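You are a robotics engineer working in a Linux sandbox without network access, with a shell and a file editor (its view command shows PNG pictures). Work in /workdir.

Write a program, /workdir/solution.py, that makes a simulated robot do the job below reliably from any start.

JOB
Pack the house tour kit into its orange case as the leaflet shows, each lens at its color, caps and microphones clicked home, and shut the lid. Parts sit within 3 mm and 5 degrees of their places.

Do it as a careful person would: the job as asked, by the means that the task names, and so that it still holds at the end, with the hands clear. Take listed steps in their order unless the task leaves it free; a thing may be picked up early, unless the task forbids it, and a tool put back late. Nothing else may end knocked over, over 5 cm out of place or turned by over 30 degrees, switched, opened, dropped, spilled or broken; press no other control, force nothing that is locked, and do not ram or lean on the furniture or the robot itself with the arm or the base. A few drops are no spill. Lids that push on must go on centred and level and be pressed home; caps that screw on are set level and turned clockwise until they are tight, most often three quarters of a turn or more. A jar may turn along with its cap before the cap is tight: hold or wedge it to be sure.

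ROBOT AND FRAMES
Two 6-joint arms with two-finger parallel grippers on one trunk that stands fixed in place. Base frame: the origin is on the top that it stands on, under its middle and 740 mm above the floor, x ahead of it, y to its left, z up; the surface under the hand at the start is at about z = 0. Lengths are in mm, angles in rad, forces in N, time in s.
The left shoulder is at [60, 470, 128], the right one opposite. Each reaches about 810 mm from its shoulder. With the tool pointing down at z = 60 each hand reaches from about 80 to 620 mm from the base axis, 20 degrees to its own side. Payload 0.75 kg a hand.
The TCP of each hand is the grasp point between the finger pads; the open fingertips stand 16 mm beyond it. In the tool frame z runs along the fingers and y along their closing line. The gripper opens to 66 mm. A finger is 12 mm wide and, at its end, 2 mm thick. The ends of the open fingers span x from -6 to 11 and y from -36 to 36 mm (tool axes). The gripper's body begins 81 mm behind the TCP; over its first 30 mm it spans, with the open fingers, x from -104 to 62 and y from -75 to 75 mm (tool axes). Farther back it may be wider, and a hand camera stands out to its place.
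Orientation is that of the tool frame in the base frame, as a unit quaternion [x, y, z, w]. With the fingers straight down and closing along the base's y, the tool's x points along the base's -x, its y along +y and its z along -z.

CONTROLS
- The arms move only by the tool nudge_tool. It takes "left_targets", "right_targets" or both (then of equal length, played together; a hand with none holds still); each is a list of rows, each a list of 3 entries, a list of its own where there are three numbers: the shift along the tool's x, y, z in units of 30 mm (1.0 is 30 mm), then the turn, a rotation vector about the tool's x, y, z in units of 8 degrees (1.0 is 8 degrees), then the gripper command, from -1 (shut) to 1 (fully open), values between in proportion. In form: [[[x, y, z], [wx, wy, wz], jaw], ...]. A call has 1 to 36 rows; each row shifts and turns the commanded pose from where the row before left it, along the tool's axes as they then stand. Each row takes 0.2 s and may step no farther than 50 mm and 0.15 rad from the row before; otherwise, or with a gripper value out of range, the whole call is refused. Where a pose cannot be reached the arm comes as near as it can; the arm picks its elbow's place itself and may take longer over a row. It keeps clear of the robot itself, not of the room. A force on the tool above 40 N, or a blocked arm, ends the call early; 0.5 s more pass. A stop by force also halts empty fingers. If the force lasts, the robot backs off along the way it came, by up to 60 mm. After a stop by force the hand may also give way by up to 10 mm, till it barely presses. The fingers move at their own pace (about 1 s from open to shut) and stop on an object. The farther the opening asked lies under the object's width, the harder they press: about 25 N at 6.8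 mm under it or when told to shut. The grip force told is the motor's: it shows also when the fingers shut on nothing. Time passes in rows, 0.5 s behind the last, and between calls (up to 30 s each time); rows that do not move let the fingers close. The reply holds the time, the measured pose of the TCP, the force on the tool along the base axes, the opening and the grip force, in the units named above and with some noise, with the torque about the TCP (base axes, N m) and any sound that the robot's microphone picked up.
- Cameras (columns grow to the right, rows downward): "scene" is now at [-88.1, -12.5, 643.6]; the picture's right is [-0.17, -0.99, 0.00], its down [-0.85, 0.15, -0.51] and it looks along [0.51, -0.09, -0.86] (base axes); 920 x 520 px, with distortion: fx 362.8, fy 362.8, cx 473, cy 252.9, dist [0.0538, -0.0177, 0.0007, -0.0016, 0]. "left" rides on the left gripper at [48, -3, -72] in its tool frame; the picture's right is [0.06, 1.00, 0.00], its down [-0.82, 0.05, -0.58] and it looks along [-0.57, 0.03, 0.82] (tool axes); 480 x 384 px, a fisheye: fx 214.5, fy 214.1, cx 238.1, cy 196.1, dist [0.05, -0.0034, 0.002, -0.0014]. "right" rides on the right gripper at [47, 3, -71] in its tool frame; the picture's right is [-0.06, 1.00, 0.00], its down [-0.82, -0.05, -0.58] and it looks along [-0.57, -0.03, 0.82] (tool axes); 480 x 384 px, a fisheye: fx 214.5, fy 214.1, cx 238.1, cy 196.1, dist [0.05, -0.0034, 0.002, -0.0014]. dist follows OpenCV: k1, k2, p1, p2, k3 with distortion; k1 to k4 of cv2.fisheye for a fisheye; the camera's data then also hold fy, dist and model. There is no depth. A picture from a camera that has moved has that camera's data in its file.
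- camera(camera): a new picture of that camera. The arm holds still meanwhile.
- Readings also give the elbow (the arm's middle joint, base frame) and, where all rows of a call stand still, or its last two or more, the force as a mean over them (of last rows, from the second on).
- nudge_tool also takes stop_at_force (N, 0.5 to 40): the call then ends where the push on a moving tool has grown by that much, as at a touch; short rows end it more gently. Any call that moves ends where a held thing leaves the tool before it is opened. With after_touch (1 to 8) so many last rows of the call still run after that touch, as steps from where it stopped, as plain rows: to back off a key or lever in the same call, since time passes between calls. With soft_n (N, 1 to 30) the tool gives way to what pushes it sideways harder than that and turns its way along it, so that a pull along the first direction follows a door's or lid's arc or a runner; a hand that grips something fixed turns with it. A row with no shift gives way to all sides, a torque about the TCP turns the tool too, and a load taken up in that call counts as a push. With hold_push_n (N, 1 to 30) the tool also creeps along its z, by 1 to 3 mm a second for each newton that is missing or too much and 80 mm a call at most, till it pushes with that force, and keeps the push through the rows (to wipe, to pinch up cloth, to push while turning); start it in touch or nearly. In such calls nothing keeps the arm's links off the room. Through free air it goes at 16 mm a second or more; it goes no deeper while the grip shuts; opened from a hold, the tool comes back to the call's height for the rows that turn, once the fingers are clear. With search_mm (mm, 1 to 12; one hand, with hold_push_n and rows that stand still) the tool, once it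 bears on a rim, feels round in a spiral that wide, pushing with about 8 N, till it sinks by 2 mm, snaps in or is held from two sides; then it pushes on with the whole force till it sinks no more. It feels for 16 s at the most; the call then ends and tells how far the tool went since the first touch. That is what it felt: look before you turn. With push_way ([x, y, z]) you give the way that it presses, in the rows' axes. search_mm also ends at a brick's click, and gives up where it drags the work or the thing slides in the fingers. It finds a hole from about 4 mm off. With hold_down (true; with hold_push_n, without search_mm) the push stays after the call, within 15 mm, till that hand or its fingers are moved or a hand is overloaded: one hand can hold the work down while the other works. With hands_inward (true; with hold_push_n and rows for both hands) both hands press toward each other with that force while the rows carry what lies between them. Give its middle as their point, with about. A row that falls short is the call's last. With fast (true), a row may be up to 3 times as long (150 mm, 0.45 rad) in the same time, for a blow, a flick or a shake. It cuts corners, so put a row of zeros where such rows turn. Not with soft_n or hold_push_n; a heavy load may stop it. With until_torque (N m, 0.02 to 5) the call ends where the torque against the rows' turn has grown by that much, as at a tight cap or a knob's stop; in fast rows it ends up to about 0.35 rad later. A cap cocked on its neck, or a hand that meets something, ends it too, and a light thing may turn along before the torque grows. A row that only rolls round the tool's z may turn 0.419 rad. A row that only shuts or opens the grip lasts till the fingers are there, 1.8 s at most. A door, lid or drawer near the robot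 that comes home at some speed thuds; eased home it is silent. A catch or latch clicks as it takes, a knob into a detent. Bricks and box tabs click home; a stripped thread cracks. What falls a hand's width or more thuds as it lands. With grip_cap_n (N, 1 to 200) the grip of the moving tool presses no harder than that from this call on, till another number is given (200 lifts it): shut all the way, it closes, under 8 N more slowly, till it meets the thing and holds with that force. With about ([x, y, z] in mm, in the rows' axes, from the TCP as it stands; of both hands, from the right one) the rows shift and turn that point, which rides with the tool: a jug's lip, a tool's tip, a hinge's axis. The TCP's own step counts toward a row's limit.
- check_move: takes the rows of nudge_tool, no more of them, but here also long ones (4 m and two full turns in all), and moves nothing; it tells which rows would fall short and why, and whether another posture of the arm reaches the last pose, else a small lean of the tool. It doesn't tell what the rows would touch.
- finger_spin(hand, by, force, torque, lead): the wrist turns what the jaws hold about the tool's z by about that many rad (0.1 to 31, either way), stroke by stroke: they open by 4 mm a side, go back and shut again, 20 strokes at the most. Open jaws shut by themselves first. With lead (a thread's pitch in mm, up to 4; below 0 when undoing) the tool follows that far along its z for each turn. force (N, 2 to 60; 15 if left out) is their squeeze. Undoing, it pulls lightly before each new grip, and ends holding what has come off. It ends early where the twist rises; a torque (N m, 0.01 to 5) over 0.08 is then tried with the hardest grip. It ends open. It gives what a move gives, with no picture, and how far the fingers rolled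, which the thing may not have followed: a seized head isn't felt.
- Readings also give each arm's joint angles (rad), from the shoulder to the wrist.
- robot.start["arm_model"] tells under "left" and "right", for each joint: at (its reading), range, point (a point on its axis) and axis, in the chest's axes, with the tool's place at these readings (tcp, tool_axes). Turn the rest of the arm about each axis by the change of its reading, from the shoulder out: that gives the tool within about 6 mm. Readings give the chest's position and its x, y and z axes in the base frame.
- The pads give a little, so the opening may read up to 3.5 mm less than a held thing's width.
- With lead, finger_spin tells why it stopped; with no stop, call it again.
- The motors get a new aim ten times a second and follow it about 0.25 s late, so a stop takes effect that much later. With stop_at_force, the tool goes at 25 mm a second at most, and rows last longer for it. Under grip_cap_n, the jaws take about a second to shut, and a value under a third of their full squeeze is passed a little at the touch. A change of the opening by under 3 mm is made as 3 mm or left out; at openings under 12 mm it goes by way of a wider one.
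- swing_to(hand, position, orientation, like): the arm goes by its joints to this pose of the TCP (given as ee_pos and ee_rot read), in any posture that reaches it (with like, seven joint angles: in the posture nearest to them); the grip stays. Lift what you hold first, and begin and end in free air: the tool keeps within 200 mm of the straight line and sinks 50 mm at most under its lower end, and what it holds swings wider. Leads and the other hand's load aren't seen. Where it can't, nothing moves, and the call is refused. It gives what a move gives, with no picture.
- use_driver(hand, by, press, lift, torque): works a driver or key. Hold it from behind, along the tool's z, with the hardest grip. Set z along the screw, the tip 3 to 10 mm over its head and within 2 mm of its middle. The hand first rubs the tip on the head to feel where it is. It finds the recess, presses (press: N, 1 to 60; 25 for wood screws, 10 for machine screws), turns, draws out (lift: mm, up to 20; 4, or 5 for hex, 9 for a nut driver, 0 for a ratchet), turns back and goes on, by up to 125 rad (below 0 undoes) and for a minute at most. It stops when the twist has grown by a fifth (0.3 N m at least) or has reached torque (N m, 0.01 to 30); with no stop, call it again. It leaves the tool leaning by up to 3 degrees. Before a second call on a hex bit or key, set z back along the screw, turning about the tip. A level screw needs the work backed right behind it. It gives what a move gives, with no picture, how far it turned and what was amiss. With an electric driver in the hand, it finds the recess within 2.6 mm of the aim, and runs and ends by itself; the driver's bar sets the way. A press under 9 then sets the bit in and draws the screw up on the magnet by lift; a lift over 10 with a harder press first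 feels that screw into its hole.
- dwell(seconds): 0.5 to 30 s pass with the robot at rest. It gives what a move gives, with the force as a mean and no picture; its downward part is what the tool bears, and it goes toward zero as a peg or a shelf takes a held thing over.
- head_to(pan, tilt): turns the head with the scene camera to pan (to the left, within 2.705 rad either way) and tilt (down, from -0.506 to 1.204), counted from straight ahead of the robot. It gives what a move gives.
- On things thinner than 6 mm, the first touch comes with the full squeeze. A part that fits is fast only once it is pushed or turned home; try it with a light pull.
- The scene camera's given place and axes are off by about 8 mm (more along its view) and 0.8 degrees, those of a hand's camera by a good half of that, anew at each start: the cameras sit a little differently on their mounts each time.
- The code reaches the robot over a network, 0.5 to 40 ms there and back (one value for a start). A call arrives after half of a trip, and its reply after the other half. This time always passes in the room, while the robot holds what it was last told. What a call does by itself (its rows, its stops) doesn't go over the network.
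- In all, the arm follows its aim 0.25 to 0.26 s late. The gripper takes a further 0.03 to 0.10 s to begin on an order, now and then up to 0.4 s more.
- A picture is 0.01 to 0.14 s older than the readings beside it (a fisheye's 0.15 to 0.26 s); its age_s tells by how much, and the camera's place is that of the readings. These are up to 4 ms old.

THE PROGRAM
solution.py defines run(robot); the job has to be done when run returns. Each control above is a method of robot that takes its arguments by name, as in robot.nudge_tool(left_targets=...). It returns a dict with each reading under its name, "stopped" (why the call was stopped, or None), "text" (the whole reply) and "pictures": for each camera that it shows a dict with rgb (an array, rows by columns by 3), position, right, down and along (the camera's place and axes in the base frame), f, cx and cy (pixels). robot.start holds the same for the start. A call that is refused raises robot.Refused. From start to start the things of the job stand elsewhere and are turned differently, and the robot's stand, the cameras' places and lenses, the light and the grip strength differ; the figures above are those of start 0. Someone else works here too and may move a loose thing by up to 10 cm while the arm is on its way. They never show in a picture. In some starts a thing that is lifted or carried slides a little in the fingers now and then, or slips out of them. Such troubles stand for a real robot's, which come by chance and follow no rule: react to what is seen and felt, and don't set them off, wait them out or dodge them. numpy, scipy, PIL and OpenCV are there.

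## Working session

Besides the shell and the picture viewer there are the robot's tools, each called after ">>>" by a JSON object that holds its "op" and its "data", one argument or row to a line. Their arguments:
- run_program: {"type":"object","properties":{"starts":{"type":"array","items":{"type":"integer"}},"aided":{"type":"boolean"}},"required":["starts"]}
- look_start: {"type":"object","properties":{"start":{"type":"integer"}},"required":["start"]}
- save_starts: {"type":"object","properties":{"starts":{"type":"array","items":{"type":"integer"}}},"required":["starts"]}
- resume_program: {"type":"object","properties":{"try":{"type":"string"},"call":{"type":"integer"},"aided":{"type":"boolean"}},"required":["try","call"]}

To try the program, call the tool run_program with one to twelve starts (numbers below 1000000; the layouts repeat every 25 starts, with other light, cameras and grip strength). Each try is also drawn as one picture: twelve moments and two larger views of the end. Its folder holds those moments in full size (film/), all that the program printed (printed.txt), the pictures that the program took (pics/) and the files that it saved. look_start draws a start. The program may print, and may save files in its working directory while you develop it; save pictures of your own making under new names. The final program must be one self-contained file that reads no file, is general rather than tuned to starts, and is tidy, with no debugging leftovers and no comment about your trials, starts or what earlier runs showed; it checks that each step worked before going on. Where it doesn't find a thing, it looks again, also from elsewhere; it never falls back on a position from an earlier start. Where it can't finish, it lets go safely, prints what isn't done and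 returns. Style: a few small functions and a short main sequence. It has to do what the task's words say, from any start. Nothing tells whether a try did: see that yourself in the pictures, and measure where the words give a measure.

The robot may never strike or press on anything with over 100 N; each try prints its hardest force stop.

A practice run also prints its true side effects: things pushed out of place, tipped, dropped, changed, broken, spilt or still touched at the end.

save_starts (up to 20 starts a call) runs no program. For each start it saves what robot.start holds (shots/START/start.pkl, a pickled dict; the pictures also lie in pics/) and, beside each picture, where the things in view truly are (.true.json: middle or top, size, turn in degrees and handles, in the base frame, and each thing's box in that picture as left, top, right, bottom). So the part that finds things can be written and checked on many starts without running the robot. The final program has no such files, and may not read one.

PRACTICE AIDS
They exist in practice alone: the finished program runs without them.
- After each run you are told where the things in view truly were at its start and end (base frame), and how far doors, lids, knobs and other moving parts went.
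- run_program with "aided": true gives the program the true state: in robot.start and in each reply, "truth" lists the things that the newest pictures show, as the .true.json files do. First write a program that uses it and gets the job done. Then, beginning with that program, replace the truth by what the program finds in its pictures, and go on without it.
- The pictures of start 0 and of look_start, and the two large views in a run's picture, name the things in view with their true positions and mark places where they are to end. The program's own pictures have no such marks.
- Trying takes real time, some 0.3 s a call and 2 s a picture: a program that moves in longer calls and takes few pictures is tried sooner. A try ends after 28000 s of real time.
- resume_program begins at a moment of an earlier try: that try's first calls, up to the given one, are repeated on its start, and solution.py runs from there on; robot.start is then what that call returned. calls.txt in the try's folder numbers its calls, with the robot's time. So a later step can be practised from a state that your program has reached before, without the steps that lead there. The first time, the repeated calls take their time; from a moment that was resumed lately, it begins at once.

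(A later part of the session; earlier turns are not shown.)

```bash
cd /workdir && cat src/60_calibration.py src/70_bench.py src/75_planning.py
```

```text
# ---------------------------------------------------------------- calibration

ANY_WAY = (20, 20, 15, 0.08, 0.08, 0.08)


def finger_outline(opening):
    edges = np.vstack([edge_samples(*ends, np.zeros(3), np.zeros(3), spacing=1.5) for ends in FINGER_EDGES])
    points = finger_points(edges[:, :3], opening).reshape(-1, 3)
    return points, np.vstack([edges[:, 3:6], edges[:, 3:6] * (1, -1, 1)])


class FingerView:
    """A hand camera's picture as evidence of where the camera sits on the hand."""

    def __init__(self, picture, opening):
        self.picture = picture
        self.points, self.along = finger_outline(opening)

    def seen_from(self, mount):
        """The fingers' edge points and directions, placed as the picture would see them."""
        placed = self.picture.pose @ inverse(mount)
        return apply(placed, self.points), rotate(placed, self.along)

    def match(self, mount, reach):
        self.found, self.normal, self.strength = self.picture.nearest_edges(*self.seen_from(mount), reach)
        return self

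    def gaps(self, mount):
        pixels = self.picture.project(self.seen_from(mount)[0])
        return dot(pixels - self.found, self.normal) * np.minimum(self.strength / 8, 1)


def fit_mount(views, mount):
    """The camera's pose on the hand that puts the fingers where the views show them."""
    shifts = grid(np.arange(-10, 11), np.arange(-10, 11), np.arange(-18, 19, 2))
    mounts = mount @ shift(*shifts.T)
    contrast = sum(view.picture.contrast(*(each[:, ::5] for each in view.seen_from(mounts)), masked=False)
                   for view in views)
    six = np.r_[shifts[contrast.argmax()], 0, 0, 0]
    for reach in (4, 3, 2, 2):
        for view in views:
            view.match(mount @ twist(six), reach)
        six = solve(lambda six: np.concatenate([view.gaps(mount @ twist(six)) for view in views]),
                    (5, 5, 8, 0.006, 0.006, 0.006), six, 0.5)
    return mount @ twist(six)


def see_foam(picture, case_pose, blockers):
    """The case's pose according to a picture of its foam, and how well the picture bears it out."""
    pivot, steps = case_pose @ shift(z=FOAM), np.arange(-30, 31, 4)
    twists = grid(steps, steps, (-20, -10, 0, 10, 20), [0], [0], np.arange(-7.5, 8, 2.5) * DEG)
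    guess = search_edges(picture, FOAM_TOP, case_pose, pivot, twists, blockers)
    return fit_edges(picture, FOAM_TOP, case_pose, pivot, ANY_WAY, blockers, guess, (6, 5, 4, 3, 3, 2, 2))


def adjust(arms, case, sightings):
    """Fit the joints' offsets, the cameras' mounts and the case's pose to the sightings.

    A sighting is an arm, its readings, the case's pose in the camera's frame and a FingerView.
    """
    def unpack(values):
        mounts = [arm.mount @ twist(six) for arm, six in zip(arms, values[12:24].reshape(2, 6))]
        return values[:12].reshape(2, 6), mounts, case.pose @ shift(*values[24:26]) @ turn(Z, values[26])

    def misfit(values):
        offsets, mounts, case_pose = unpack(values)
        gaps = []
        for arm, readings, seen, fingers in sightings:
            i = arms.index(arm)
            camera = arm_frames(arm.sign, readings + offsets[i])[2] @ mounts[i]
            gaps += [untwist(inverse(case_pose) @ camera @ seen) / (0.4, 0.4, 0.6, 0.003, 0.003, 0.002),
                     fingers.gaps(mounts[i]) / 1.5]
        return np.concatenate(gaps)

    spread = np.r_[[0.015, 0.015, 0.015, 0.05, 0.05, 0.05] * 2, [1, 1, 1, 0.006, 0.006, 0.006] * 2, 20, 20, 0.05]
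    values = np.r_[arms[0].offsets, arms[1].offsets, np.zeros(15)]
    for outlier in (np.inf, 3.0):
        values = solve(misfit, spread, values, outlier, 3)
    worst = abs(misfit(values)).max()
    offsets, mounts, case.pose = unpack(values)
    for arm, own_offsets, mount in zip(arms, offsets, mounts):
        arm.offsets, arm.mount = own_offsets, mount
    return worst
# ---------------------------------------------------------------- the bench: what is where

TABLE = grid(np.arange(-60, 631, 30), np.arange(-540, 541, 30), [12])
WALL_BEHIND_LEAFLET = 200.0


class Bench:
    """The robot, and all that is known of the things round it."""

    def __init__(self, robot):
        self.robot = robot
        self.arms = [Arm(robot, "left"), Arm(robot, "right")]
        self.case, self.leaflet, self.wall = Body("case", CASE), Body("leaflet", LEAFLET), Body("wall", WALL)
        self.lid_angle = LID_OPEN
        self.loose, self.filled = [], []        # the parts on the table, and the places that hold theirs
        self.scene_camera = None                # its pose, once that is corrected
        self.doubt = np.ones(len(TABLE))        # how likely a part was overlooked at each spot

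    @property
    def lid(self):
        return Body("lid", LID, lid_pose(self.case.pose, self.lid_angle))

    @property
    def packed(self):
        return [Body(place.kind.name, place.kind.shape, self.case.pose @ seat_of(place)) for place in self.filled]

    def bodies(self, without=()):
        things = [*FIXED, self.case, self.lid, self.leaflet, self.wall, *self.packed, *self.loose]
        return [thing for thing in things if thing not in without]

    def obstacles(self, arm, without=()):
        other = Body("other arm", PARKED_ARM, shift(60, 470 * arm.sign))
        return Obstacles([*self.bodies(without), other])

    def park(self, arm):
        if effort(arm.joints, PARKED) > 90:
            arm.follow(find_way(arm, PARKED, self.obstacles(arm), 35))

    def travel(self, arm, goal, margin=25):
        """Take a hand to a posture, with the other arm out of the way."""
        if np.isnan(goal).any():
            raise Setback(f"the {arm.side} arm cannot reach")
        self.park(self.arms[arm is self.arms[0]])
        arm.follow(find_way(arm, goal, self.obstacles(arm), margin))

    def overview(self):
        """A picture of the whole table, with both arms out of the way."""
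        for arm in self.arms:
            self.park(arm)
        return Picture(self.robot.camera(camera="scene")["pictures"]["scene"], self.scene_camera)

    def viewpoints(self, arm, point, distances, leans, margin, cost):
        """Costs and postures, cheapest first, in which the hand's camera has a free view of a point."""
        tools = shift(*point) @ leaning_hands(leans)[:, None] @ shift(-25, 0, -np.array(distances, float))
        tools = tools.reshape(-1, 4, 4)
        joints = arm.joints_for(tools)
        costs = cost(tools, joints)
        obstacles = self.obstacles(arm)
        screens = [*FIXED, self.lid, self.leaflet] + [self.case] * int(point[Z] < FOAM - 5)
        for i in np.argsort(costs)[:np.isfinite(costs).sum()]:
            eye = origin(tools[i] @ arm.mount)
            if (not any(body.hides(np.array([point]), eye, 9)[0] for body in screens)
                    and obstacles.arm_gaps(arm, joints[[i]], OPEN).min() >= margin):
                yield costs[i], joints[i]

    def take_stock(self, picture, sought=None):
        """Bring the loose parts up to date with a picture; gives which spots of the table it shows."""
        colours = Colours(picture, self.bodies(self.loose))
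        around = grid((-3, 0, 3), (-3, 0, 3), [0])[None]
        self.loose = [part for part in self.loose if colours.bare(part.centre + around)[0].mean() < 0.7]
        for part in self.loose:
            if not part.checked and length(part.centre - picture.eye) < 320:
                quality, pose = colours.refine(part.shape, part.pose, 20, 1.5, 0)
                part.pose = pose if quality > 0.8 else part.pose
        kinds = list(dict.fromkeys(place.kind for place in PLACES if place not in self.filled))
        found = find_parts(picture, self.bodies(), kinds, sought)
        say('stock', len(self.loose), [(p.name, round(float(p.quality), 2), true_err(p)) for p in found])  #DBG
        self.loose += [part for part in found if not any(part.overlaps(other, picture.eye) for other in self.loose)]
        return colours.sample(TABLE[None])[1][0] > 0.5


# ---------------------------------------------------------------- getting to know the bench

def see_leaflet(bench, picture):
    bench.leaflet.pose = find_leaflet(picture, [*FIXED, bench.case, bench.lid])
    bench.wall.pose = shift(bench.leaflet.pose[X, 3] + WALL_BEHIND_LEAFLET) @ turn(Z, -90 * DEG)
    say('leaflet', origin(bench.leaflet.pose))  #DBG


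def see_fixtures(bench):
    """Park the arms, and find the case, the leaflet and the wall; gives the picture that shows them."""
    for arm in bench.arms:
        arm.follow([arm.joints - (0, 0.35, 0, 0, 0, 0), PARKED], rest=0)
        arm.reset_aim()
    for pan, tilt in ((0.0, 1.05), (0.15, 0.95), (-0.15, 0.95)):
        bench.robot.head_to(pan=pan, tilt=tilt)
        picture = bench.overview()
        quality, bench.case.pose = find_case(picture)
        say('case', quality, origin(bench.case.pose))  #DBG
        if quality > 0.5:
            see_leaflet(bench, picture)
            return picture
    raise Setback("the open case is nowhere to be seen")


def foam_view(bench, arm, visited, sure):
    """A posture with a view of the foam, unlike those visited; a cautious one unless the arm is sure."""
    def cost(tools, joints):
        if not visited:
            return lean_of(tools) * 300 + effort(arm.joints, joints) / 5
        novelty = np.min([length((joints - old) * (6, 4, 4, 2, 2, 1)) for old in visited], 0)
        return effort(arm.joints, joints) / 400 - novelty

    for x in np.roll((0, -50, 50), -len(visited)):
        spot = origin(bench.case.pose @ shift(x, -10, FOAM))
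        for _, joints in bench.viewpoints(arm, spot, (90, 140, 190) if sure else (170, 210), (0, 15, 30, 45),
                                          30 if sure else 45, cost):
            return joints
    raise Setback(f"the {arm.side} hand has no view of the case")


def calibrate(bench):
    """Look at the foam from several sides with each hand, and calibrate the arms by it."""
    sightings = []
    for arm in bench.arms:
        visited, good = [], 0
        while good < 6 and len(visited) < 10:
            visited.append(foam_view(bench, arm, visited, good > 1))
            bench.travel(arm, visited[-1], 30 if good > 1 else 45)
            picture = arm.look()
            if not good:
                arm.mount = fit_mount([FingerView(picture, arm.opening)], arm.mount)
                picture = arm.look()
            pose, share = see_foam(picture, bench.case.pose, [bench.lid])
            if share > 0.7:
                good += 1
                sightings.append((arm, arm.readings, inverse(picture.pose) @ pose,
                                  FingerView(picture, arm.opening).match(arm.mount, 3)))
                worst = adjust(bench.arms, bench.case, sightings)
                say(arm.side, round(share, 2), round(worst, 1), np.round(arm.offsets / DEG, 2))  #DBG
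                if worst > 15:
                    raise Setback("the views of the case disagree")
        if good < 4:
            raise Setback(f"the {arm.side} hand's camera does not show the case")


def get_ready(bench):
    """Find everything on the table, and calibrate the arms and the scene camera."""
    picture = see_fixtures(bench)
    seen = bench.case.pose
    calibrate(bench)
    seen, _ = fit_edges(picture, FOAM_TOP, bench.case.pose, picture.pose, (8, 8, 10, 0.014, 0.014, 0.014),
                        [bench.lid], seen, (3, 2, 2))
    bench.scene_camera = picture.pose = bench.case.pose @ inverse(seen) @ picture.pose
    see_leaflet(bench, picture)
    bench.doubt = 1 - 0.9 * bench.take_stock(picture)


def survey(bench, sought):
    """Look over the whole table again, for things that have moved."""
    picture = bench.overview()
    quality, pose = find_case(picture)
    if quality > 0.5 and corner_shift(CASE, pose, bench.case.pose) > 12:
        bench.case.pose = pose
    bench.doubt = np.maximum(bench.doubt, 0.3 - 0.2 * bench.take_stock(picture, sought))


def look_at(bench, spot, facing):
    """A picture of a spot of the table from close by, onto faces with this normal; None if there is no view."""
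    choices = []
    for arm in bench.arms:
        def cost(tools, joints):
            aslant = np.maximum(0.45 - abs(unit(origin(tools @ arm.mount) - spot) @ facing), 0)
            return (effort(arm.joints, joints) / 4 + 150 * lean_of(tools) + 2 * length(origin(tools) - spot)
                    + 1500 * aslant + 20 * np.maximum(85 - tools[:, Z, 3], 0))

        views = bench.viewpoints(arm, spot, (85, 125, 180, 250), (0, 20, 40, 60), 22, cost)
        choices += [(*view, arm) for view in itertools.islice(views, 1)]
    if choices:
        _, joints, arm = min(choices, key=lambda choice: choice[0])
        bench.travel(arm, joints)
        return arm.look()


def inspect(bench, sighting, sought):
    """Look at a part that was sighted: at what it really is, where it lies and which way it faces."""
    spot, facing = sighting.centre, np.eye(3)[Z] if sighting.kind.round else sighting.pose[:3, Y]
    picture = look_at(bench, spot, facing)
    sighting.checked = True
    if picture:
        bench.loose.remove(sighting)
        bench.take_stock(picture, sought)
        for part in bench.loose:
            if length(part.centre - spot) < 35:
                part.quality, part.pose = find_facing(Colours(picture, bench.bodies([part])), part)
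                part.checked = part.kind.round or abs(part.pose[:3, Y] @ facing) > 0.7
                say('inspected', part.name, round(part.quality, 2), true_err(part))  #DBG


def search(bench, sought):
    """Look at the spot, or the sighting, where a part of a kind is most likely to have been overlooked."""
    doubt = bench.doubt * (Obstacles(bench.bodies()).distances(TABLE).min(0) > 10)
    doubt = (length(TABLE[:, None] - TABLE) < 70) @ doubt * (doubt > 0)
    unchecked = [part for part in bench.loose if not part.checked]
    if unchecked and doubt.max() < 2.5:
        return inspect(bench, min(unchecked, key=lambda part: part.quality), sought)
    spot = TABLE[doubt.argmax()]
    bench.doubt[length(TABLE - spot) < 35] = 0
    picture = look_at(bench, spot, np.eye(3)[Z])
    say('search', spot, doubt.max(), bool(picture))  #DBG
    if picture:
        bench.doubt[bench.take_stock(picture, sought) & (length(TABLE - spot) < 150)] = 0


def find(bench, kind):
    """A loose part of a kind, seen from close by; looks again, and from elsewhere, until one is found."""
    surveyed = False
    for _ in range(50):
        sightings = [part for part in bench.loose if part.kind is kind]
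        if sightings:
            part = max(sightings, key=lambda part: (part.checked, part.quality))
            if part.checked:
                return part
            inspect(bench, part, kind)
        elif surveyed:
            search(bench, kind)
        else:
            survey(bench, kind)
            surveyed = True
    raise Failure(f"no {kind.name} is to be found")
# ---------------------------------------------------------------- choosing grips

HOVER = 40.0                            # height above a grip from which the hand looks and comes down
SPREAD = 12.0                           # how much wider than a part the fingers open
# The grip is the tool's pose in the part's frame. The target is the part's pose on the table or,
# if the move packs it, in its seat.
Move = collections.namedtuple("Move", "arm part width grip target packs")


def tool_costs(bench, arm, tools, openings, heights, without=()):
    """What it costs to have the tool at each pose, and at the heights above it; inf where it cannot be."""
    obstacles, room = bench.obstacles(arm, without), np.full(len(tools), 3.0)
    for height in heights:
        free = room > 0.25
        room[free] = np.minimum(room[free], obstacles.room(arm, shift(z=height) @ tools[free],
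                                                           np.broadcast_to(openings, len(tools))[free]))
    joints = arm.joints_for(tools) - arm.offsets
    cramped = np.maximum(1 - np.minimum(joints - JOINT_LOW, JOINT_HIGH - joints) / 0.2, 0).sum(1)
    costs = lean_of(tools) ** 2 * 3 + 3 / room.clip(0.25) + 8 * (1 - room).clip(0) + 2 * cramped + abs(joints[:, 5]) / 10
    costs += sum(3 * (effort(joints + arm.offsets, posture) < 90) for posture in arm.shunned)
    return np.where(room > 0.25, costs, np.inf)


def grip_costs(bench, part, poses, heights):
    """For the part at each pose: what each arm's each grip costs, and with which spin.

    Both results are arrays of poses by arms by grips.
    """
    kind = part.kind
    tools = poses[:, None, None] @ kind.spins[:, None] @ kind.grips
    fitting = (abs(tools[..., Z, Y]) < 0.2) & (lean_of(tools) < 62 * DEG) & (kind.awkwardness < 5)
    openings = np.broadcast_to(np.minimum(kind.widths + SPREAD, OPEN), fitting.shape)
    costs = np.full((2,) + fitting.shape, np.inf)
    for arm, cost in zip(bench.arms, costs):
        cost[fitting] = tool_costs(bench, arm, tools[fitting], openings[fitting], heights, [part])
    return costs.min(2).swapaxes(0, 1), costs.argmin(2).swapaxes(0, 1)


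def free_spots(bench, part):
    """Free spots on the table where a part can be put down: one for each arm, and one for both."""
    spots = grid(np.arange(90, 470, 20), np.arange(-460, 461, 20), [10])
    obstacles = Obstacles(bench.bodies([part]))
    gaps = np.minimum(obstacles.distances(spots).min(0), obstacles.distances(spots + (0, 0, 130)).min(0) - 50)
    unseen = (length(spots[:, None] - TABLE[bench.doubt > 0.5]) < 50).any(1)
    crowding = np.maximum(part.kind.size.max() / 2 + 60 - gaps, 0) * 6 + 300 * unseen
    left, right = (length(spots - (60, y, 10)) for y in (470, -470))
    askew = np.maximum(0.45 * (470 - abs(spots[:, Y])) + 60 - spots[:, X], 0) * 3
    wishes = abs(left - 340) + abs(spots[:, Y] - 300), abs(right - 340) + abs(spots[:, Y] + 300), np.maximum(left, right)
    return np.array([spots[(crowding + askew + wish).argmin(), :2] for wish in wishes])


def table_stops(bench, part):
    """Poses in which a part can be put down, and how unsteady it would be in each."""
    kind, yaws = part.kind, turn(Z, np.arange(0, 360, 45) * DEG)
    stops = (shift(*free_spots(bench, part).T)[:, None, None] @ yaws[:, None] @ kind.rests).reshape(-1, 4, 4)
    rolls = kind.round & (abs(stops[:, Z, Z]) < 0.9)
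    return stops, (apply(stops, kind.middle[None])[:, 0, Z] / kind.size.min()) ** 2 / 2 + 6 * rolls


def next_move(bench, part, place):
    """The first move of the cheapest way to pack a part, by way of the table where that is needed."""
    kind = part.kind
    poses = np.array([part.pose, bench.case.pose @ seat_of(place, 4)])
    here, here_spins = grip_costs(bench, part, poses[:1], (0, HOVER))
    onward, spins = grip_costs(bench, part, poses[1:], (0, place.depth, place.depth + 26))
    onward *= 2
    total = here + onward + kind.awkwardness
    if total.min() > 14:
        stops, unsteadiness = table_stops(bench, part)
        at_stops, stop_spins = grip_costs(bench, part, stops, (0, HOVER))
        at_stops += 2 + unsteadiness[:, None, None]
        cheapest = onward[0]
        for _ in range(3):
            from_stops = at_stops + (at_stops + cheapest + kind.awkwardness).min((1, 2), keepdims=True)
            cheapest = np.minimum(cheapest, from_stops.min(0))
        total = here + np.vstack([onward, from_stops]) + kind.awkwardness
        poses, spins = np.vstack([poses, stops]), np.vstack([spins, stop_spins])
    if np.isinf(total.min()):
        raise Setback(f"no grip brings the {part.name} to its place")
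    target, arm, grip = np.unravel_index(total.argmin(), total.shape)
    spin = kind.spins[here_spins[0, arm, grip]]
    pose = (poses[1 + target] if target else seat_of(place)) @ kind.spins[spins[target, arm, grip]] @ inverse(spin)
    return Move(bench.arms[arm], part, kind.widths[grip], spin @ kind.grips[grip], pose, target == 0)
```

```bash
cd /workdir && cat src/80_handling.py src/85_lid.py src/90_main.py; cat dev/hooks.py
```

```text
# ---------------------------------------------------------------- handling the parts

AT_PINCH = shift(*PINCH)
FIRM, SLIDING = (1.0, 0.2, 0.3, 0.002, 0.004, 0.002), (3, 0.3, 3, 0.004, 0.06, 0.004)
# Where a part is offered to its place, try by try, in mm along the case's axes.
OFFERS = [(0, 0), (0, 0), (1.3, 0), (-1.3, 0), (0, 1.3), (0, -1.3), (1.6, 1.6), (-1.6, -1.6), (1.6, -1.6), (-1.6, 1.6)]


def examine(bench, arm, part):
    """Fix the pose of a loose part by a picture from just above it."""
    picture, others = arm.look(), bench.bodies([part])
    quality, pose = Colours(picture, others).refine(part.shape, part.pose, 20, 1.0,
                                                    7.5 * (not part.kind.stands_round(part.pose)))
    pose, share = fit_on_table(picture, part, pose, others)
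    moved, part.pose = corner_shift(part.shape, pose, part.pose), pose
    say('examine', round(quality, 2), round(share, 2), round(moved, 1), true_err(part))  #DBG
    if quality < 0.6 or share < 0.4 or moved > 12:
        raise Setback(f"the {part.name} is not where it was seen")


def see_hold(arm, picture):
    """Correct the pose of the part in the hand by a picture of that hand's camera, allowing for a slip."""
    if arm.opening < arm.held_width - 4:
        raise Setback(f"the {arm.held.name} has slipped out")
    shape, pinch, gripped = arm.held.shape, arm.tool @ AT_PINCH, arm.tool @ arm.grasp
    steps = np.arange(-12, 13, 1.5)
    searched = [search_edges(picture, shape, gripped, pinch, grid(steps, [0], steps, [0], pitches * DEG, [0]))
                for pitches in (np.zeros(1), np.arange(-36, 37, 3))]
    matches = []
    for start, spread, odds in ((gripped, FIRM, 0), (gripped, SLIDING, 0.15), (searched[0], SLIDING, 0.13), (searched[1], SLIDING, 0.22)):
        pose, share = fit_edges(picture, shape, start, pinch, spread, reaches=(4, 3, 2, 2))
        matches.append(Match(share - odds, pose))
    best = best_of(matches)
    arm.hold = inverse(arm.tool) @ best.pose
    say('  hold' if best is matches[0] else 'slipped', np.array([m.quality * 100 for m in matches]).round(), untwist(inverse(pinch) @ best.pose @ inverse(arm.grasp) @ AT_PINCH) * (1, 1, 1, 57, 57, 57))  #DBG
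    if best is not matches[0]:
        arm.grasp = arm.hold


def see_case(bench, arm, picture):
    """Correct the case's pose by a picture of a hand's camera."""
    blockers = [bench.lid, *bench.packed] + ([Body("held", arm.held.shape, arm.tool @ arm.hold)] if arm.held else [])
    known = bench.case.pose
    level = shift(*origin(known)[:2]) @ turn(Z, np.arctan2(known[Y, X], known[X, X]))
    pivot, best = shift(*origin(arm.tool)[:2], FOAM), Match(0, known)
    for reach, step, turns in ((0, 1, [0]), (9, 1.5, (-1.5, 0, 1.5)), (36, 2.5, np.arange(-12, 13, 2))):
        steps = np.arange(-reach, reach + 0.1, step)
        guess = search_edges(picture, FOAM_TOP, known, pivot, grid(steps, steps, [0], [0], [0], np.array(turns) * DEG), blockers)
        pose, share = fit_edges(picture, FOAM_TOP, level, pivot, (30, 30, 3, 0.005, 0.005, 0.2), blockers, guess,
                                (4, 3, 2, 2))
        say('  case', reach, round(share, 2), origin(pose) - origin(known))  #DBG
        best = best_of([best, Match(share, pose)])
        if reach and best.quality > 0.65:
            break
    if best.quality < 0.5:
        raise Setback("the case is not where it was seen")
    bench.case.pose = best.pose


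def take(bench, move):
    """Pick a part up with the planned grip."""
    arm, part = move.arm, move.part
    arm.grip(move.width + SPREAD)
    bench.travel(arm, arm.joints_for(shift(z=HOVER) @ part.pose @ move.grip))
    part.checked = False
    examine(bench, arm, part)
    goal = part.pose @ move.grip
    above = min(apply(part.pose, part.shape.corners)[:, Z].max() + 7 - (goal @ AT_PINCH)[Z, 3], HOVER - 15)
    arm.home_in(shift(z=above) @ goal, PINCH, 1.2)
    arm.sink(goal[Z, 3], 7, 4.5)
    off = untwist(inverse(arm.tool @ AT_PINCH) @ goal @ AT_PINCH)
    width = arm.grip(0) if length(off[:3]) < 5 else 0
    say('grip', move.width, width, off * (1, 1, 1, 57, 57, 57))  #DBG
    if not -5 < width - move.width < 2:
        let_go(arm, move.width + SPREAD)
        raise Setback(f"the grip missed the {part.name}")
    bench.loose.remove(part)
    arm.held, arm.held_width = part, width
    arm.hold = arm.grasp = AT_PINCH @ twist(off * (1, 0, 1, 0, 1, 0)) @ inverse(move.grip @ AT_PINCH)
    arm.rise(HOVER)
    see_hold(arm, arm.look())


def let_go(arm, opening, height=HOVER):
    """Open the fingers and lift the hand."""
    arm.held = None
    arm.grip(opening)
    arm.rise(height)


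def put_down(bench, arm, target):
    """Set the part in the hand on the table."""
    part = arm.held
    bench.travel(arm, arm.joints_for(shift(z=HOVER) @ target @ inverse(arm.hold)))
    see_hold(arm, arm.look())
    goal = target @ inverse(arm.hold)
    arm.home_in(shift(z=6) @ goal, origin(arm.hold), 3.0)
    arm.sink(goal[Z, 3] - 8, 4, 2.0)
    say('put down', (arm.tool @ arm.hold)[:3, 3] - origin(target))  #DBG
    part.pose, part.checked = target, True
    bench.loose.append(part)
    let_go(arm, arm.held_width + SPREAD + 3)


def set_aside(bench, arm):
    """Put the part in the hand down wherever the hand can."""
    part = arm.held
    stops, unsteadiness = table_stops(bench, part)
    if part.kind.round:
        stops, unsteadiness = (stops[:, None] @ part.kind.spins).reshape(-1, 4, 4), np.repeat(unsteadiness, 24)
    costs = unsteadiness + tool_costs(bench, arm, stops @ inverse(arm.hold), arm.opening + SPREAD, (4, HOVER))
    if np.isinf(costs.min()):
        raise Setback(f"there is nowhere to put the {part.name}")
    put_down(bench, arm, stops[costs.argmin()])
    part.checked = False


def line_up(bench, arm, place):
    """Look at the part in the hand and at the case; gives how far over the rim the foot's highest corner is."""
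    picture = arm.look()
    see_hold(arm, picture)
    see_case(bench, arm, picture)
    foot = arm.held.shape.corners[arm.held.shape.corners[:, Z] < 0.1]
    return apply(inverse(bench.case.pose) @ arm.tool @ arm.hold, foot)[:, Z].max() - place.rim


def insert(bench, arm, place, seat):
    """Put the part in the hand into its place; tells whether it went all the way home."""
    def over_rim(height, x=0.0, y=0.0):
        return bench.case.pose @ shift(x, y, place.depth + height) @ seat @ inverse(arm.hold)

    bench.travel(arm, arm.joints_for(over_rim(30)), 20)
    line_up(bench, arm, place)
    for offer in OFFERS:
        if tool_costs(bench, arm, over_rim(0)[None], arm.opening, (0, 18))[0] == np.inf:
            break
        arm.slide(over_rim(16, *offer))
        line_up(bench, arm, place)
        arm.home_in(over_rim(4, *offer), origin(arm.hold), 0.5)
        say('OFFER', offer, rel(bench.case.pose, arm.tool @ arm.hold, seat) - (0, 0, place.depth, 0, 0, 0), true_rel(arm, seat))  #DBG
        clicks = arm.clicks
        arm.sink(over_rim(-7)[Z, 3], 6)
        if arm.clicks > clicks or line_up(bench, arm, place) < -2.5:
            say('IN', rel(bench.case.pose, arm.tool @ arm.hold, seat) - (0, 0, place.depth, 0, 0, 0), true_rel(arm, seat))  #DBG
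            bottom = over_rim(-place.depth)[Z, 3]
            if arm.clicks == clicks:
                arm.sink(*((bottom - 8, 18) if place.clicks else (bottom, 9)), 3.5)
            left, snapped = arm.tool[Z, 3] - bottom, arm.clicks > clicks
            say('BOTTOM', round(left, 1), snapped, true_rel(arm, seat))  #DBG
            if snapped or left < max(place.depth - 7, 4):
                let_go(arm, arm.held_width + SPREAD)
                return snapped if place.clicks else left < 3
        say('MISSED', rel(bench.case.pose, arm.tool @ arm.hold, seat) - (0, 0, place.depth, 0, 0, 0), true_rel(arm, seat))  #DBG
        arm.rise(over_rim(16)[Z, 3] - arm.tool[Z, 3])
    raise Setback(f"the {place.kind.name} does not go in")


def press_home(bench, place):
    """Push a part home with the shut fingertips."""
    top = bench.case.pose @ seat_of(place, place.kind.size[Z]) @ shift(z=1.5)
    tools = shift(*origin(top)) @ leaning_hands((0, 10, 20, 30, 40)) @ inverse(AT_PINCH)
    costs = np.array([tool_costs(bench, arm, tools, 0, (8, HOVER)) for arm in bench.arms])
    if np.isinf(costs.min()):
        raise Setback(f"no hand can press the {place.kind.name} home")
    which, best = np.unravel_index(costs.argmin(), costs.shape)
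    arm, goal = bench.arms[which], inverse(bench.case.pose) @ tools[best]
    bench.travel(arm, arm.joints_for(shift(z=HOVER) @ bench.case.pose @ goal), 20)
    see_case(bench, arm, arm.look())
    arm.grip(0)
    goal = bench.case.pose @ goal
    clicks = arm.clicks
    arm.home_in(shift(z=place.depth) @ goal, PINCH, 1.2)
    arm.sink(goal[Z, 3] - 10, 30 if place.clicks else 8, 3.5)
    left, snapped = arm.tool[Z, 3] - goal[Z, 3], arm.clicks > clicks
    say('PRESSED', round(left, 1), snapped)  #DBG
    arm.rise(HOVER)
    if not snapped and left > 2.5:
        raise Setback(f"the {place.kind.name} does not go home")


def sits_in(bench, arm, place):
    """Whether a picture of a hand's camera shows a part in a place."""
    picture, seat = arm.look(), bench.case.pose @ seat_of(place)
    pose, share = fit_edges(picture, place.kind.shape, seat, seat, (1, 1, 2, 0.01, 0.01, 0.01),
                            [bench.case, bench.lid, *bench.packed], reaches=(4, 3, 2))
    say('SITS', round(share, 2), origin(inverse(seat) @ pose), true_rel(arm, seat_of(place), Part(place.kind, 1, seat)))  #DBG
    return share > 0.4
# ---------------------------------------------------------------- the lid

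TAB = shift(0, -194, 20)                # in the lid's frame; the fingers pinch it from both ends
TAB_PIVOT = shift(3.5, 0, 11)           # the point of the tool frame that stays on the tab


def lid_sweep(bench, angles):
    """The arm and its tool's poses that best carry the tab through the lid's angles, its lean changing evenly."""
    leans = np.arange(-75, 76, 7.5) * DEG
    first, last, spin = grid(leans, leans, np.array([90, -90]) * DEG).T
    tabs = origin(lid_pose(bench.case.pose, angles) @ TAB)
    hands = bench.case.pose @ turn(X, np.linspace(first, last, len(angles))) @ turn(Z, spin) @ DOWN
    hands[..., :3, 3] = tabs[:, None]
    tools, costs, resting = hands @ inverse(TAB_PIVOT), np.zeros((2, len(spin))), bench.lid_angle
    for i, bench.lid_angle in enumerate(angles):
        for arm, cost in zip(bench.arms, costs):
            heights = (0, 30) if i in (0, len(angles) - 1) else (0,)
            free = np.isfinite(cost)
            cost[free] = np.maximum(cost[free], tool_costs(bench, arm, tools[i, free], OPEN, heights))
    bench.lid_angle = resting
    costs += 2 * abs(last - first + angles[-1] - angles[0])
    if np.isinf(costs.min()):
        return None
    which, best = np.unravel_index(costs.argmin(), costs.shape)
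    say('sweep', which, costs.min(), first[best] / DEG, last[best] / DEG)  #DBG
    return bench.arms[which], tools[:, best]


def shut_lid(bench):
    """Pinch the lid's tab, ease the lid down and press it shut."""
    for lowest in (3, 10, 17, 25, 35, 50, 70):
        angles = np.linspace(bench.lid_angle, lowest * DEG, 22)
        if sweep := lid_sweep(bench, angles):
            break
    else:
        raise Setback("no hand can swing the lid")
    arm, tools = sweep
    say('lowest', lowest)  #DBG
    arm.grip(OPEN)
    bench.travel(arm, arm.joints_for(shift(z=30) @ tools[0]))
    lid = bench.lid.pose
    seen, share = fit_edges(arm.look(), LID, lid, lid @ TAB, (4, 4, 4, 0.01, 0.01, 0.01), reaches=(8, 6, 4, 3, 2))
    off = (origin(seen @ TAB) - origin(lid @ TAB)) * (share > 0.35)
    say('lid', share, off)  #DBG
    tools = shift(*np.outer(off, angles / angles[0])) @ tools
    arm.home_in(shift(z=10) @ tools[0], origin(TAB_PIVOT), 1.5)
    arm.sink(tools[0, Z, 3], 6, 4.0)
    width = arm.grip(0)
    say('tab', width)  #DBG
    arm.look()  #DBG
    if not 55 < width < 62:
        let_go(arm, OPEN, 30)
        raise Setback("the grip missed the lid's tab")
    clicks = arm.clicks
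    for stretch in np.array_split(tools[1:], 3):
        arm.follow(arm_joints(arm.sign, stretch), 10.0, rest=1)
        say('lid', origin(arm.tool) - origin(stretch[-1]), arm.opening)  #DBG
    bench.lid_angle = 0.0
    if lowest == 3 and arm.clicks == clicks:
        arm.sink(tools[-1, Z, 3] - 22, 14)
    say('lid end', origin(inverse(bench.case.pose) @ arm.tool @ TAB_PIVOT), arm.opening)  #DBG
    let_go(arm, OPEN, 30)
    if arm.clicks == clicks:
        raise Failure("the lid did not click shut")
# ---------------------------------------------------------------- the job

def recover(bench):
    """After a setback: park the arms, and put down what the hands hold."""
    for arm in bench.arms:
        if effort(arm.joints, PARKED) > 90:
            arm.shunned.append(arm.joints)
            with contextlib.suppress(Setback):
                arm.rise(30)
            bench.park(arm)
            arm.reset_aim()
        if arm.held and arm.grip(0) < arm.held_width - 4:
            arm.held = None
        if arm.held:
            survey(bench, None)
            set_aside(bench, arm)


def persist(bench, step, *arguments, tries=6):
    """Do a step, again after each setback."""
    for attempt in range(tries):
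        try:
            if attempt:
                recover(bench)
            return step(bench, *arguments)
        except (Setback, bench.robot.Refused) as setback:
            reason = str(setback)
            print(f"Setback: {reason}.")
    raise Failure(reason)


def pack(bench, place):
    """Bring a part to its place, changing the grip or the hand on the table where that is needed."""
    for _ in range(5):
        move = next_move(bench, find(bench, place.kind), place)
        say('MOVE', place.kind.name, move.arm.side, move.width, 'packs' if move.packs else 'via', round(lean_of(move.part.pose @ move.grip) / DEG), bench.robot.t)  #DBG
        take(bench, move)
        if move.packs:
            break
        put_down(bench, move.arm, move.target)
    else:
        raise Setback(f"the {place.kind.name} was only moved about")
    home = insert(bench, move.arm, place, move.target)
    if not sits_in(bench, move.arm, place):
        raise Setback(f"the {place.kind.name} does not sit in its place")
    bench.filled.append(place)
    if not home:
        persist(bench, press_home, place, tries=3)


def withdraw(bench):
    """Put down what the hands hold, and park the arms."""
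    if any(arm.held for arm in bench.arms):
        recover(bench)
    for arm in bench.arms:
        bench.park(arm)


def run(robot):
    bench = Bench(robot)
    try:
        persist(bench, get_ready, tries=3)
        for place in PLACES:
            if place.clicks and not any(other.x == place.x or (other.kind is CHARGER and place.kind is MIC) for other in bench.filled): continue  #DBG
            try: persist(bench, pack, place); continue  #DBG
            except Failure as failure: print('FAILED', place.kind.name, failure); persist(bench, withdraw); continue  #DBG
            persist(bench, pack, place)
        persist(bench, shut_lid, tries=3)
        persist(bench, withdraw)
    except Failure as failure:
        left = [place.kind.name for place in PLACES if place not in bench.filled]
        print(f"Not done: {failure}. The lid is not shut; still to be packed: {', '.join(left) or 'nothing'}.")
        with contextlib.suppress(Failure):
            persist(bench, withdraw, tries=2)

# ---------------------------------------------------------------- dev hooks
import pickle, time, traceback, sys
np.set_printoptions(precision=2, suppress=True, linewidth=200)
LOG = []
class Tap:
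    def __init__(s, robot):
        s.r = robot; s.start = robot.start; s.Refused = robot.Refused; s.n = 0; s.truth = robot.start.get('truth'); s.t = 0; s.last = None
    def __getattr__(s, name):
        f = getattr(s.r, name)
        def call(**k):
            t0 = time.time(); d = f(**k); s.n += 1; s.last = d
            if d.get('truth'): s.truth = d['truth']
            if name == 'camera' and k['camera'] == 'scene':
                shot = d['pictures']['scene']; LOG.append(dict(kind='scene', n=s.n, png=cv2.imencode('.png', np.asarray(shot['rgb']))[1], shot={k: v for k, v in shot.items() if k != 'rgb'}, truth=d.get('truth')))
            if s.n % 100 == 0: dump()
            s.t = d.get('t', s.t)
            LOG.append(dict(kind='call', n=s.n, name=name, real=time.time() - t0, args={a: (len(b) if 'targets' in a else b) for a, b in k.items()}, reply={a: b for a, b in d.items() if a != 'pictures'}))
            return d
        return call
_look = Arm.look
def look(arm):
    p = _look(arm); shot = arm.robot.last['pictures'][arm.side]; p.n = arm.robot.n
    LOG.append(dict(kind='pic', n=p.n, png=cv2.imencode('.png', np.asarray(shot['rgb']))[1], side=arm.side, shot={k: v for k, v in shot.items() if k != 'rgb'}, pose=p.pose, tool=arm.tool, readings=arm.readings, offsets=arm.offsets, mount=arm.mount, opening=arm.opening, tag=sys._getframe(1).f_code.co_name, held=arm.held and arm.held.name, hold=arm.hold, grasp=arm.grasp, state=state(), truth=arm.robot.last.get('truth')))
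    return p
Arm.look = look
BENCH = []
_init = Bench.__init__
def _binit(b, robot): _init(b, robot); BENCH[:] = [b]
Bench.__init__ = _binit
def state():
    b = BENCH[0]; return dict(case=b.case.pose, leaflet=b.leaflet.pose, wall=b.wall.pose, lid=b.lid_angle, loose=[(p.name, p.quality, p.pose, p.checked) for p in b.loose], filled=[PLACES.index(p) for p in b.filled], scene=b.scene_camera)
def dump(): pickle.dump(LOG, open('log.pkl', 'wb'))
def truth_pose(t):
    return shift(*t['centre'][:2]) @ turn(Z, t['yaw'] * DEG)
TKINDS = {'blue lens': BLUE_LENS, 'green lens': GREEN_LENS, 'red lens': RED_LENS, 'microphone charger': CHARGER, 'camera battery': BATTERY, 'video light': LIGHT, 'tour camera': CAMERA, 'folded tripod': TRIPOD, 'lens cap': CAP, 'clip microphone': MIC}
def part_pose(t):
    T = truth_pose(t); k = TKINDS[t['name']]; c = {'folded tripod': (14.5, 0, 0), 'tour camera': (0, -4.5, 0)}.get(t['name'], (0, 0, 0))
    if t['tilt'] > 45: return T @ turn(Z, 180 * DEG) @ k.rests[1]
    return T @ shift(-c[0], -c[1], t['foot_top_z'][0])
def from_truth(bench, things):
    bench.leaflet.pose = shift(400, 330) @ turn(Z, -90 * DEG); bench.doubt[:] = 0
    for i, t in enumerate(things):
        if t['name'] == 'orange kit case': bench.case.pose = truth_pose(t)
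        elif t['name'] == 'leaflet': bench.leaflet.pose = truth_pose(t) @ shift(0, -96)
        elif t['name'] in TKINDS: bench.loose.append(Part(TKINDS[t['name']], 1, part_pose(t)))
def say(*a):
    line = f'[{CUR[0].n if CUR else 0}] ' + ' '.join(str(np.round(x, 1) if isinstance(x, np.ndarray) else round(float(x), 2) if isinstance(x, (float, np.floating)) else x) for x in a)
    if CUR: open('say.txt', 'a').write(line + '\n')
    elif VERBOSE: print(line)
def true_err(part):
    T = [t for t in (CUR[0].truth if CUR and CUR[0].truth else []) if t['name'] in TKINDS]
    if not T: return ''
    t = min(T, key=lambda t: length(np.array(t['centre']) - part.centre)); d = part.centre - t['centre']; m = 360 / len(part.kind.spins); D = part.pose @ inverse(part_pose(t))
    return f"E{'' if TKINDS[t['name']] is part.kind else '!' + t['name']} {d[0]:.0f} {d[1]:.0f} {d[2]:.0f} y{0 if part.kind.round else (np.arctan2(D[1, 0], D[0, 0]) / DEG + m / 2) % m - m / 2:.0f}" + (' TILT' if D[2, 2] < .9 else '')
CUR = []; VERBOSE = 0
def rel(case_pose, pose, seat):
    D = inverse(case_pose) @ pose; return np.r_[origin(D) - origin(seat), untwist(D @ inverse(seat))[3:] / DEG]
def true_rel(arm, seat, part=None):
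    part = part or arm.held; T = arm.robot.last.get('truth') or []; c = [t for t in T if t['name'] == 'orange kit case']; ps = [t for t in T if TKINDS.get(t['name']) is part.kind]
    if not c or not ps: return 'T?'
    C = truth_pose(c[0]); t = min(ps, key=lambda t: length(apply(inverse(C), np.array([t['centre']]))[0] - origin(seat) - (0, 0, 20)))
    d = apply(inverse(C), np.array([t['centre']]))[0] - apply(seat, part.kind.centre[None])[0]; m = 360 / len(part.kind.spins)
    return f"T {d[0]:.1f} {d[1]:.1f} z{t['foot_top_z'][0] - seat[2, 3]:.1f} yaw {0 if part.kind.round else (t['yaw'] - c[0]['yaw'] + m / 2) % m - m / 2:.0f} tilt {t['tilt']}"
def extra(text): return ' | '.join(l for l in text.split('\n') if not l.startswith(('t:', 'left_', 'right_', 'chest', 'head', 'left joints', 'right joints')))
_send = Arm.send
def send(arm, rows, **o):
    aim = arm.aim.copy(); r = _send(arm, rows, **o); LOG.append(dict(kind='aim', n=arm.robot.n, side=arm.side, aim=aim, q=arm.readings.copy(), off=arm.offsets)); return r
Arm.send = send
_run = run
def run(robot):
    global print
    robot = Tap(robot); CUR.append(robot); t0 = time.time(); real = print
    def print(*a, **k): say('PRINT', *a); real(*a, **k)
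    try: _run(robot)
    except Exception: say(traceback.format_exc()); real(traceback.format_exc()[-400:])
    real(robot.n, 'calls', round(robot.t), 's', round(time.time() - t0), 'real', round(time.process_time()), 'cpu'); dump()
```

```bash
cd /workdir && cat dev/plantest.py; echo ------; cat dev/plandiag.py; echo ------; cat dev/all.py dev/lib.py; echo -----; cat dev/f1.py | head -40; ls; ls dev
```

```text
exec(open('/workdir/dev/all.py').read())
for n in map(int,sys.argv[1:]) if sys.argv[1:] else range(25):
    b=bench_of(n); out=''; t0=time.time()
    for pl in PLACES:
        ps=[p for p in b.loose if p.kind is pl.kind]
        if ps:
            p=ps[0]; out+=' '+p.name[:3]+':'
            try:
                for k in range(5):
                    m=next_move(b,p,pl); end=b.case.pose@m.target if m.packs else m.target; a=m.arm
                    out+=f'{a.side[0].upper()}{lean_of(p.pose@m.grip)/DEG:.0f}>{lean_of(end@m.grip)/DEG:.0f}'
                    a.opening=m.width+12
                    for T,held in ((shift(z=HOVER)@p.pose@m.grip,None),(shift(z=HOVER if not m.packs else pl.depth+30)@end@m.grip,p)):
                        a.held=held; a.hold=inverse(m.grip); o=b.arms[a is b.arms[0]]; o.readings=PARKED.copy(); g=a.joints_for(T)
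                        try: find_way(a,g,b.obstacles(a,[held]),20)
                        except Setback: out+='(NOWAY)'
                        a.readings=g
                    a.held=None; p.pose=end
                    if m.packs: break
            except Setback as e: out+='FAIL'
            b.loose.remove(p)
        b.filled.append(pl)
    try:
        a,T=lid_sweep(b,np.linspace(LID_OPEN,3*DEG,22)); out+=f' lid:{a.side[0]}{lean_of(T[0])/DEG:.0f}>{lean_of(T[-1])/DEG:.0f} dq{abs(np.diff(a.joints_for(T),axis=0)).max():.2f}'
    except Setback: out+=' lid:FAIL'
    print(n,out,round(time.time()-t0),flush=True)
------
exec(open('/workdir/dev/all.py').read())
def why(b,p,pose,heights,spread):
    k=p.kind; tools=pose@k.spins[:,None]@k.grips; fit=(abs(tools[...,Z,Y])<.2)&(lean_of(tools)<62*DEG)&(k.awkwardness<5); op=np.broadcast_to(np.minimum(k.widths+spread,OPEN),fit.shape)[fit]; tools=tools[fit]; out=''
    for arm in b.arms:
        J=[arm.joints_for(shift(z=h)@tools) for h in heights]; ok=~np.isnan(J).any((0,2))
        if not ok.any(): out+=f' {arm.side}: no IK'; continue
        G=np.min([b.obstacles(arm,[p]).arm_gaps(arm,j[ok],op[ok]) for j in J],0); R=G/LEAST_GAPS; i=R.min(1).argmax(); bi=R[i].argmin()
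        balls=np.vstack([UPPER_ARM,FOREARM,HAND,FINGER,FINGER]); out+=f' {arm.side}: {ok.sum()} IK, best room {R[i].min():.2f} lean {lean_of(tools[ok][i])/DEG:.0f} ball {bi} {balls[bi].round()} gap {G[i,bi]:.1f}'
    return out
for n in range(25):
    b=bench_of(n)
    for pl in PLACES:
        ps=[p for p in b.parts if p.kind is pl.kind and p.place is None]
        if not ps: continue
        p=ps[0]; seat=b.case.pose@seat_of(pl,4*pl.clicks)
        if np.isinf(grip_costs(b,p,p.pose[None],(0,HOVER),18,1)[0].min()): print(n,p.name,'PICK',origin(p.pose).round(),why(b,p,p.pose,(0,HOVER),18))
        if np.isinf(grip_costs(b,p,seat[None],(0,pl.depth+5,pl.depth+30),8,1)[0].min()): print(n,p.name,'SEAT',origin(seat).round(),why(b,p,seat,(0,pl.depth+5,pl.depth+30),8))
        p.pose=b.case.pose@seat_of(pl); p.place=pl
------
exec(open('/workdir/dev/lib.py').read()); exec(open('/workdir/dev/hooks.py').read())
LAY=pickle.load(open('/workdir/dev/layouts.pkl','rb'))
LF=pickle.load(open('/workdir/dev/leaflets.pkl','rb')) if os.path.exists('/workdir/dev/leaflets.pkl') else {}
class R: pass
def bench_of(n):
    r=R(); r.start=pickle.load(open(f'/workdir/shots/{n}/start.pkl','rb')); b=Bench(r); from_truth(b,list(LAY[n%25].values()))
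    if n%25 in LF: b.wall.pose=shift(12)@LF[n%25][1]
    if n%25 in LF and not any(t['name']=='leaflet' for t in LAY[n%25].values()): b.leaflet.pose=LF[n%25][0]
    return b
COL=dict(table=(0,90,0),dark=(110,110,110),white=(255,255,255),yellow=(255,255,0),teal=(0,180,180),blue=(50,80,255),green=(80,255,80),red=(255,0,0),cyan=(255,0,255),orange=(255,128,0))
def cmap(c): 
    L=np.array([c.like[k] for k in COL]); return np.array(list(COL.values()))[L.argmax(0)]*L.max(0)[...,None]*(.4+.6*c.open[...,None])
def start_picture(n):
    b=bench_of(n); p=Picture(b.robot.start['pictures']['scene'])
    for a in b.arms:
        u,f,t=arm_frames(a.sign,a.joints)
        for T,B in ((u,np.vstack([UPPER_ARM,[(0,0,60,50),(0,0,120,50),(60,0,300,55)]])),(f,FOREARM),(t,HAND),(t@shift(y=33),FINGER),(t@shift(y=-33),FINGER*(1,-1,1,1))):
            for c,r in zip(apply(T,B[:,:3]),B[:,3]):
                if dot(c-p.eye,p.pose[:3,2])>60: cv2.circle(p.blind,tuple(p.project(c).astype(int).tolist()),int((r+10)*p.focus[0]/dot(c-p.eye,p.pose[:3,2])*1.15),1,-1)
    return b,p
yaw=lambda T:np.arctan2(T[1,0],T[0,0])/DEG
wrap=lambda a,m=360:(a+m/2)%m-m/2
Arm.look=_look; Arm.send=_send
import pickle,glob,sys,time,json,os
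exec(''.join(open(f).read()+'\n\n' for f in sorted(glob.glob('/workdir/src/*.py'))))
np.set_printoptions(precision=2,suppress=True,linewidth=200)
def overlay(pic,sets,s=2,crop=None,gamma=1,rot=True):
    im=cv2.resize((255*(np.clip(pic.rgb,0,255)/255)**gamma).astype(np.uint8),None,fx=s,fy=s,interpolation=cv2.INTER_CUBIC)
    for P,col in zip(sets,[(0,255,255),(255,0,255),(255,255,0),(255,0,0),(0,0,255)]*9):
        if len(P):
            for p in (pic.project(P)+.5)*s-.5:
                if abs(p).max()<1e4: cv2.circle(im,(int(p[0]*16),int(p[1]*16)),9,col,-1,cv2.LINE_AA,4)
    if crop is not None:
        c,r=crop; c=(pic.project(np.array(c,float))*s).astype(int); r=int(r*s); im=cv2.copyMakeBorder(im,2*r,2*r,2*r,2*r,0); c=np.clip(c,-r,np.array(im.shape[1::-1])-3*r); im=im[c[1]+r:c[1]+3*r,c[0]+r:c[0]+3*r]
    return im[::-1,::-1] if pic.fisheye and rot else im
def show(ims,cols=3,out='/workdir/v/a.png'):
    h=max(i.shape[0] for i in ims); w=max(i.shape[1] for i in ims); W=np.zeros((h*((len(ims)+cols-1)//cols),w*cols,3),np.uint8)
    for k,i in enumerate(ims):
        if i.ndim==2: i=np.dstack([i]*3)
        W[k//cols*h:k//cols*h+i.shape[0],k%cols*w:k%cols*w+i.shape[1]]=np.clip(i,0,255)
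    cv2.imwrite(out,W[...,::-1])
from PIL import Image
def load(run):
    run=glob.glob(f'/workdir/runs/{run}*')[0]; L=pickle.load(open(run+'/log.pkl','rb'))
    for l in L: l['run']=run
    return [l for l in L if l['kind']!='pic' or 'png' in l or os.path.exists(f"{run}/pics/{l['n']:03d}_{l['side']}.png")]
class _R:
    def camera(s,camera): return {'pictures':{camera:s.c}}
def arm_of(l):
    a=Arm.__new__(Arm); a.robot=_R(); a.side=l['side']; a.sign=1 if a.side=='right' else -1
    for k in ('readings','offsets','mount','opening'): setattr(a,k,l[k])
    a.robot.c=dict(l['shot'],rgb=cv2.imdecode(l['png'],1) if 'png' in l else np.array(Image.open(f"{l['run']}/pics/{l['n']:03d}_{l['side']}.png").convert('RGB'))); return a
def pic_of(l): return arm_of(l).look()
-----
exec(open('/workdir/dev/all.py').read())
KN={k.name:k for k in KINDS}
def bench_at(l):
    b=Bench.__new__(Bench); s=l['state']; b.case,b.leaflet,b.wall=Body('case',CASE,s['case']),Body('leaflet',LEAFLET,s['leaflet']),Body('wall',WALL,s['wall']); b.lid_angle=s['lid']; b.loose=[]
    for n,q,p,c in s['loose']: b.loose.append(Part(KN[n],q,p)); b.loose[-1].checked=c
    b.filled=[PLACES[i] for i in s['filled']]; return b
if __name__=='__main__':
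    l=[l for l in load(sys.argv[1]) if l['kind']=='pic' and l['n']==int(sys.argv[2])][0]; b=bench_at(l); p=pic_of(l)
    T=[t for t in l['truth'] if t['name']=='video light'][0]; tp=part_pose(T)
    part=min(b.loose,key=lambda q:length(q.centre-T['centre'])); print(part.name,part.quality,part.centre,T); b.loose.remove(part)
    c=Colours(p,b.bodies(),5).within_table()
    for k in (LIGHT,TRIPOD): print(k.name,[round(float(m.quality),2) for m in c.match(k.shape,poses_at(k,k.rests[0],np.array(T['centre'])),30,2.5)[:3]])
    print(c.refine(LIGHT.shape,tp,9,1.5).quality, c.blobs())
    show([overlay(p,[visible_outline(p,LIGHT.shape,tp,[])[0]],s=1.5),overlay(p,[],s=1.5)*0+cv2.resize(np.dstack([length(c.excess)*600*c.open]*3),None,fx=1.5,fy=1.5)[::-1,::-1]],2)
build.py
dev
pics
runs
shots
solution.py
src
start0
v
aims.pkl
all.py
ba0.pkl
base0.py
base1.py
c1.py
c2.py
c3.py
c4.py
cam0.py
closeups.py
colours.py
depths.py
dettest.py
ed.py
f1.py
f2.pkl
f2.py
f3.py
f4.py
finger.pkl
finger_ba.py
fixedshow.py
foam_ba.py
g1.py
g2.py
g3.py
h1.py
h2.py
h3.py
h4.py
h5.py
h6.pkl
h6.py
h7.py
holderr.py
holdset.pkl
holdset.py
hooks.py
j1.py
j2.py
j3.py
k1.py
kin_fit.py
layouts.pkl
leaflets.pkl
lf_found.pkl
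lib.py
lidshow.py
log.sh
maps.py
mont.py
parts.pkl
parttest.py
plandiag.py
plantest.py
replay.py
scenetest.py
seg.sh
shapefit.py
tmpl.py
vis0.py
x1.py
x2.py
x3.py
x4.py
x5.py
x6.py
x7.py
```

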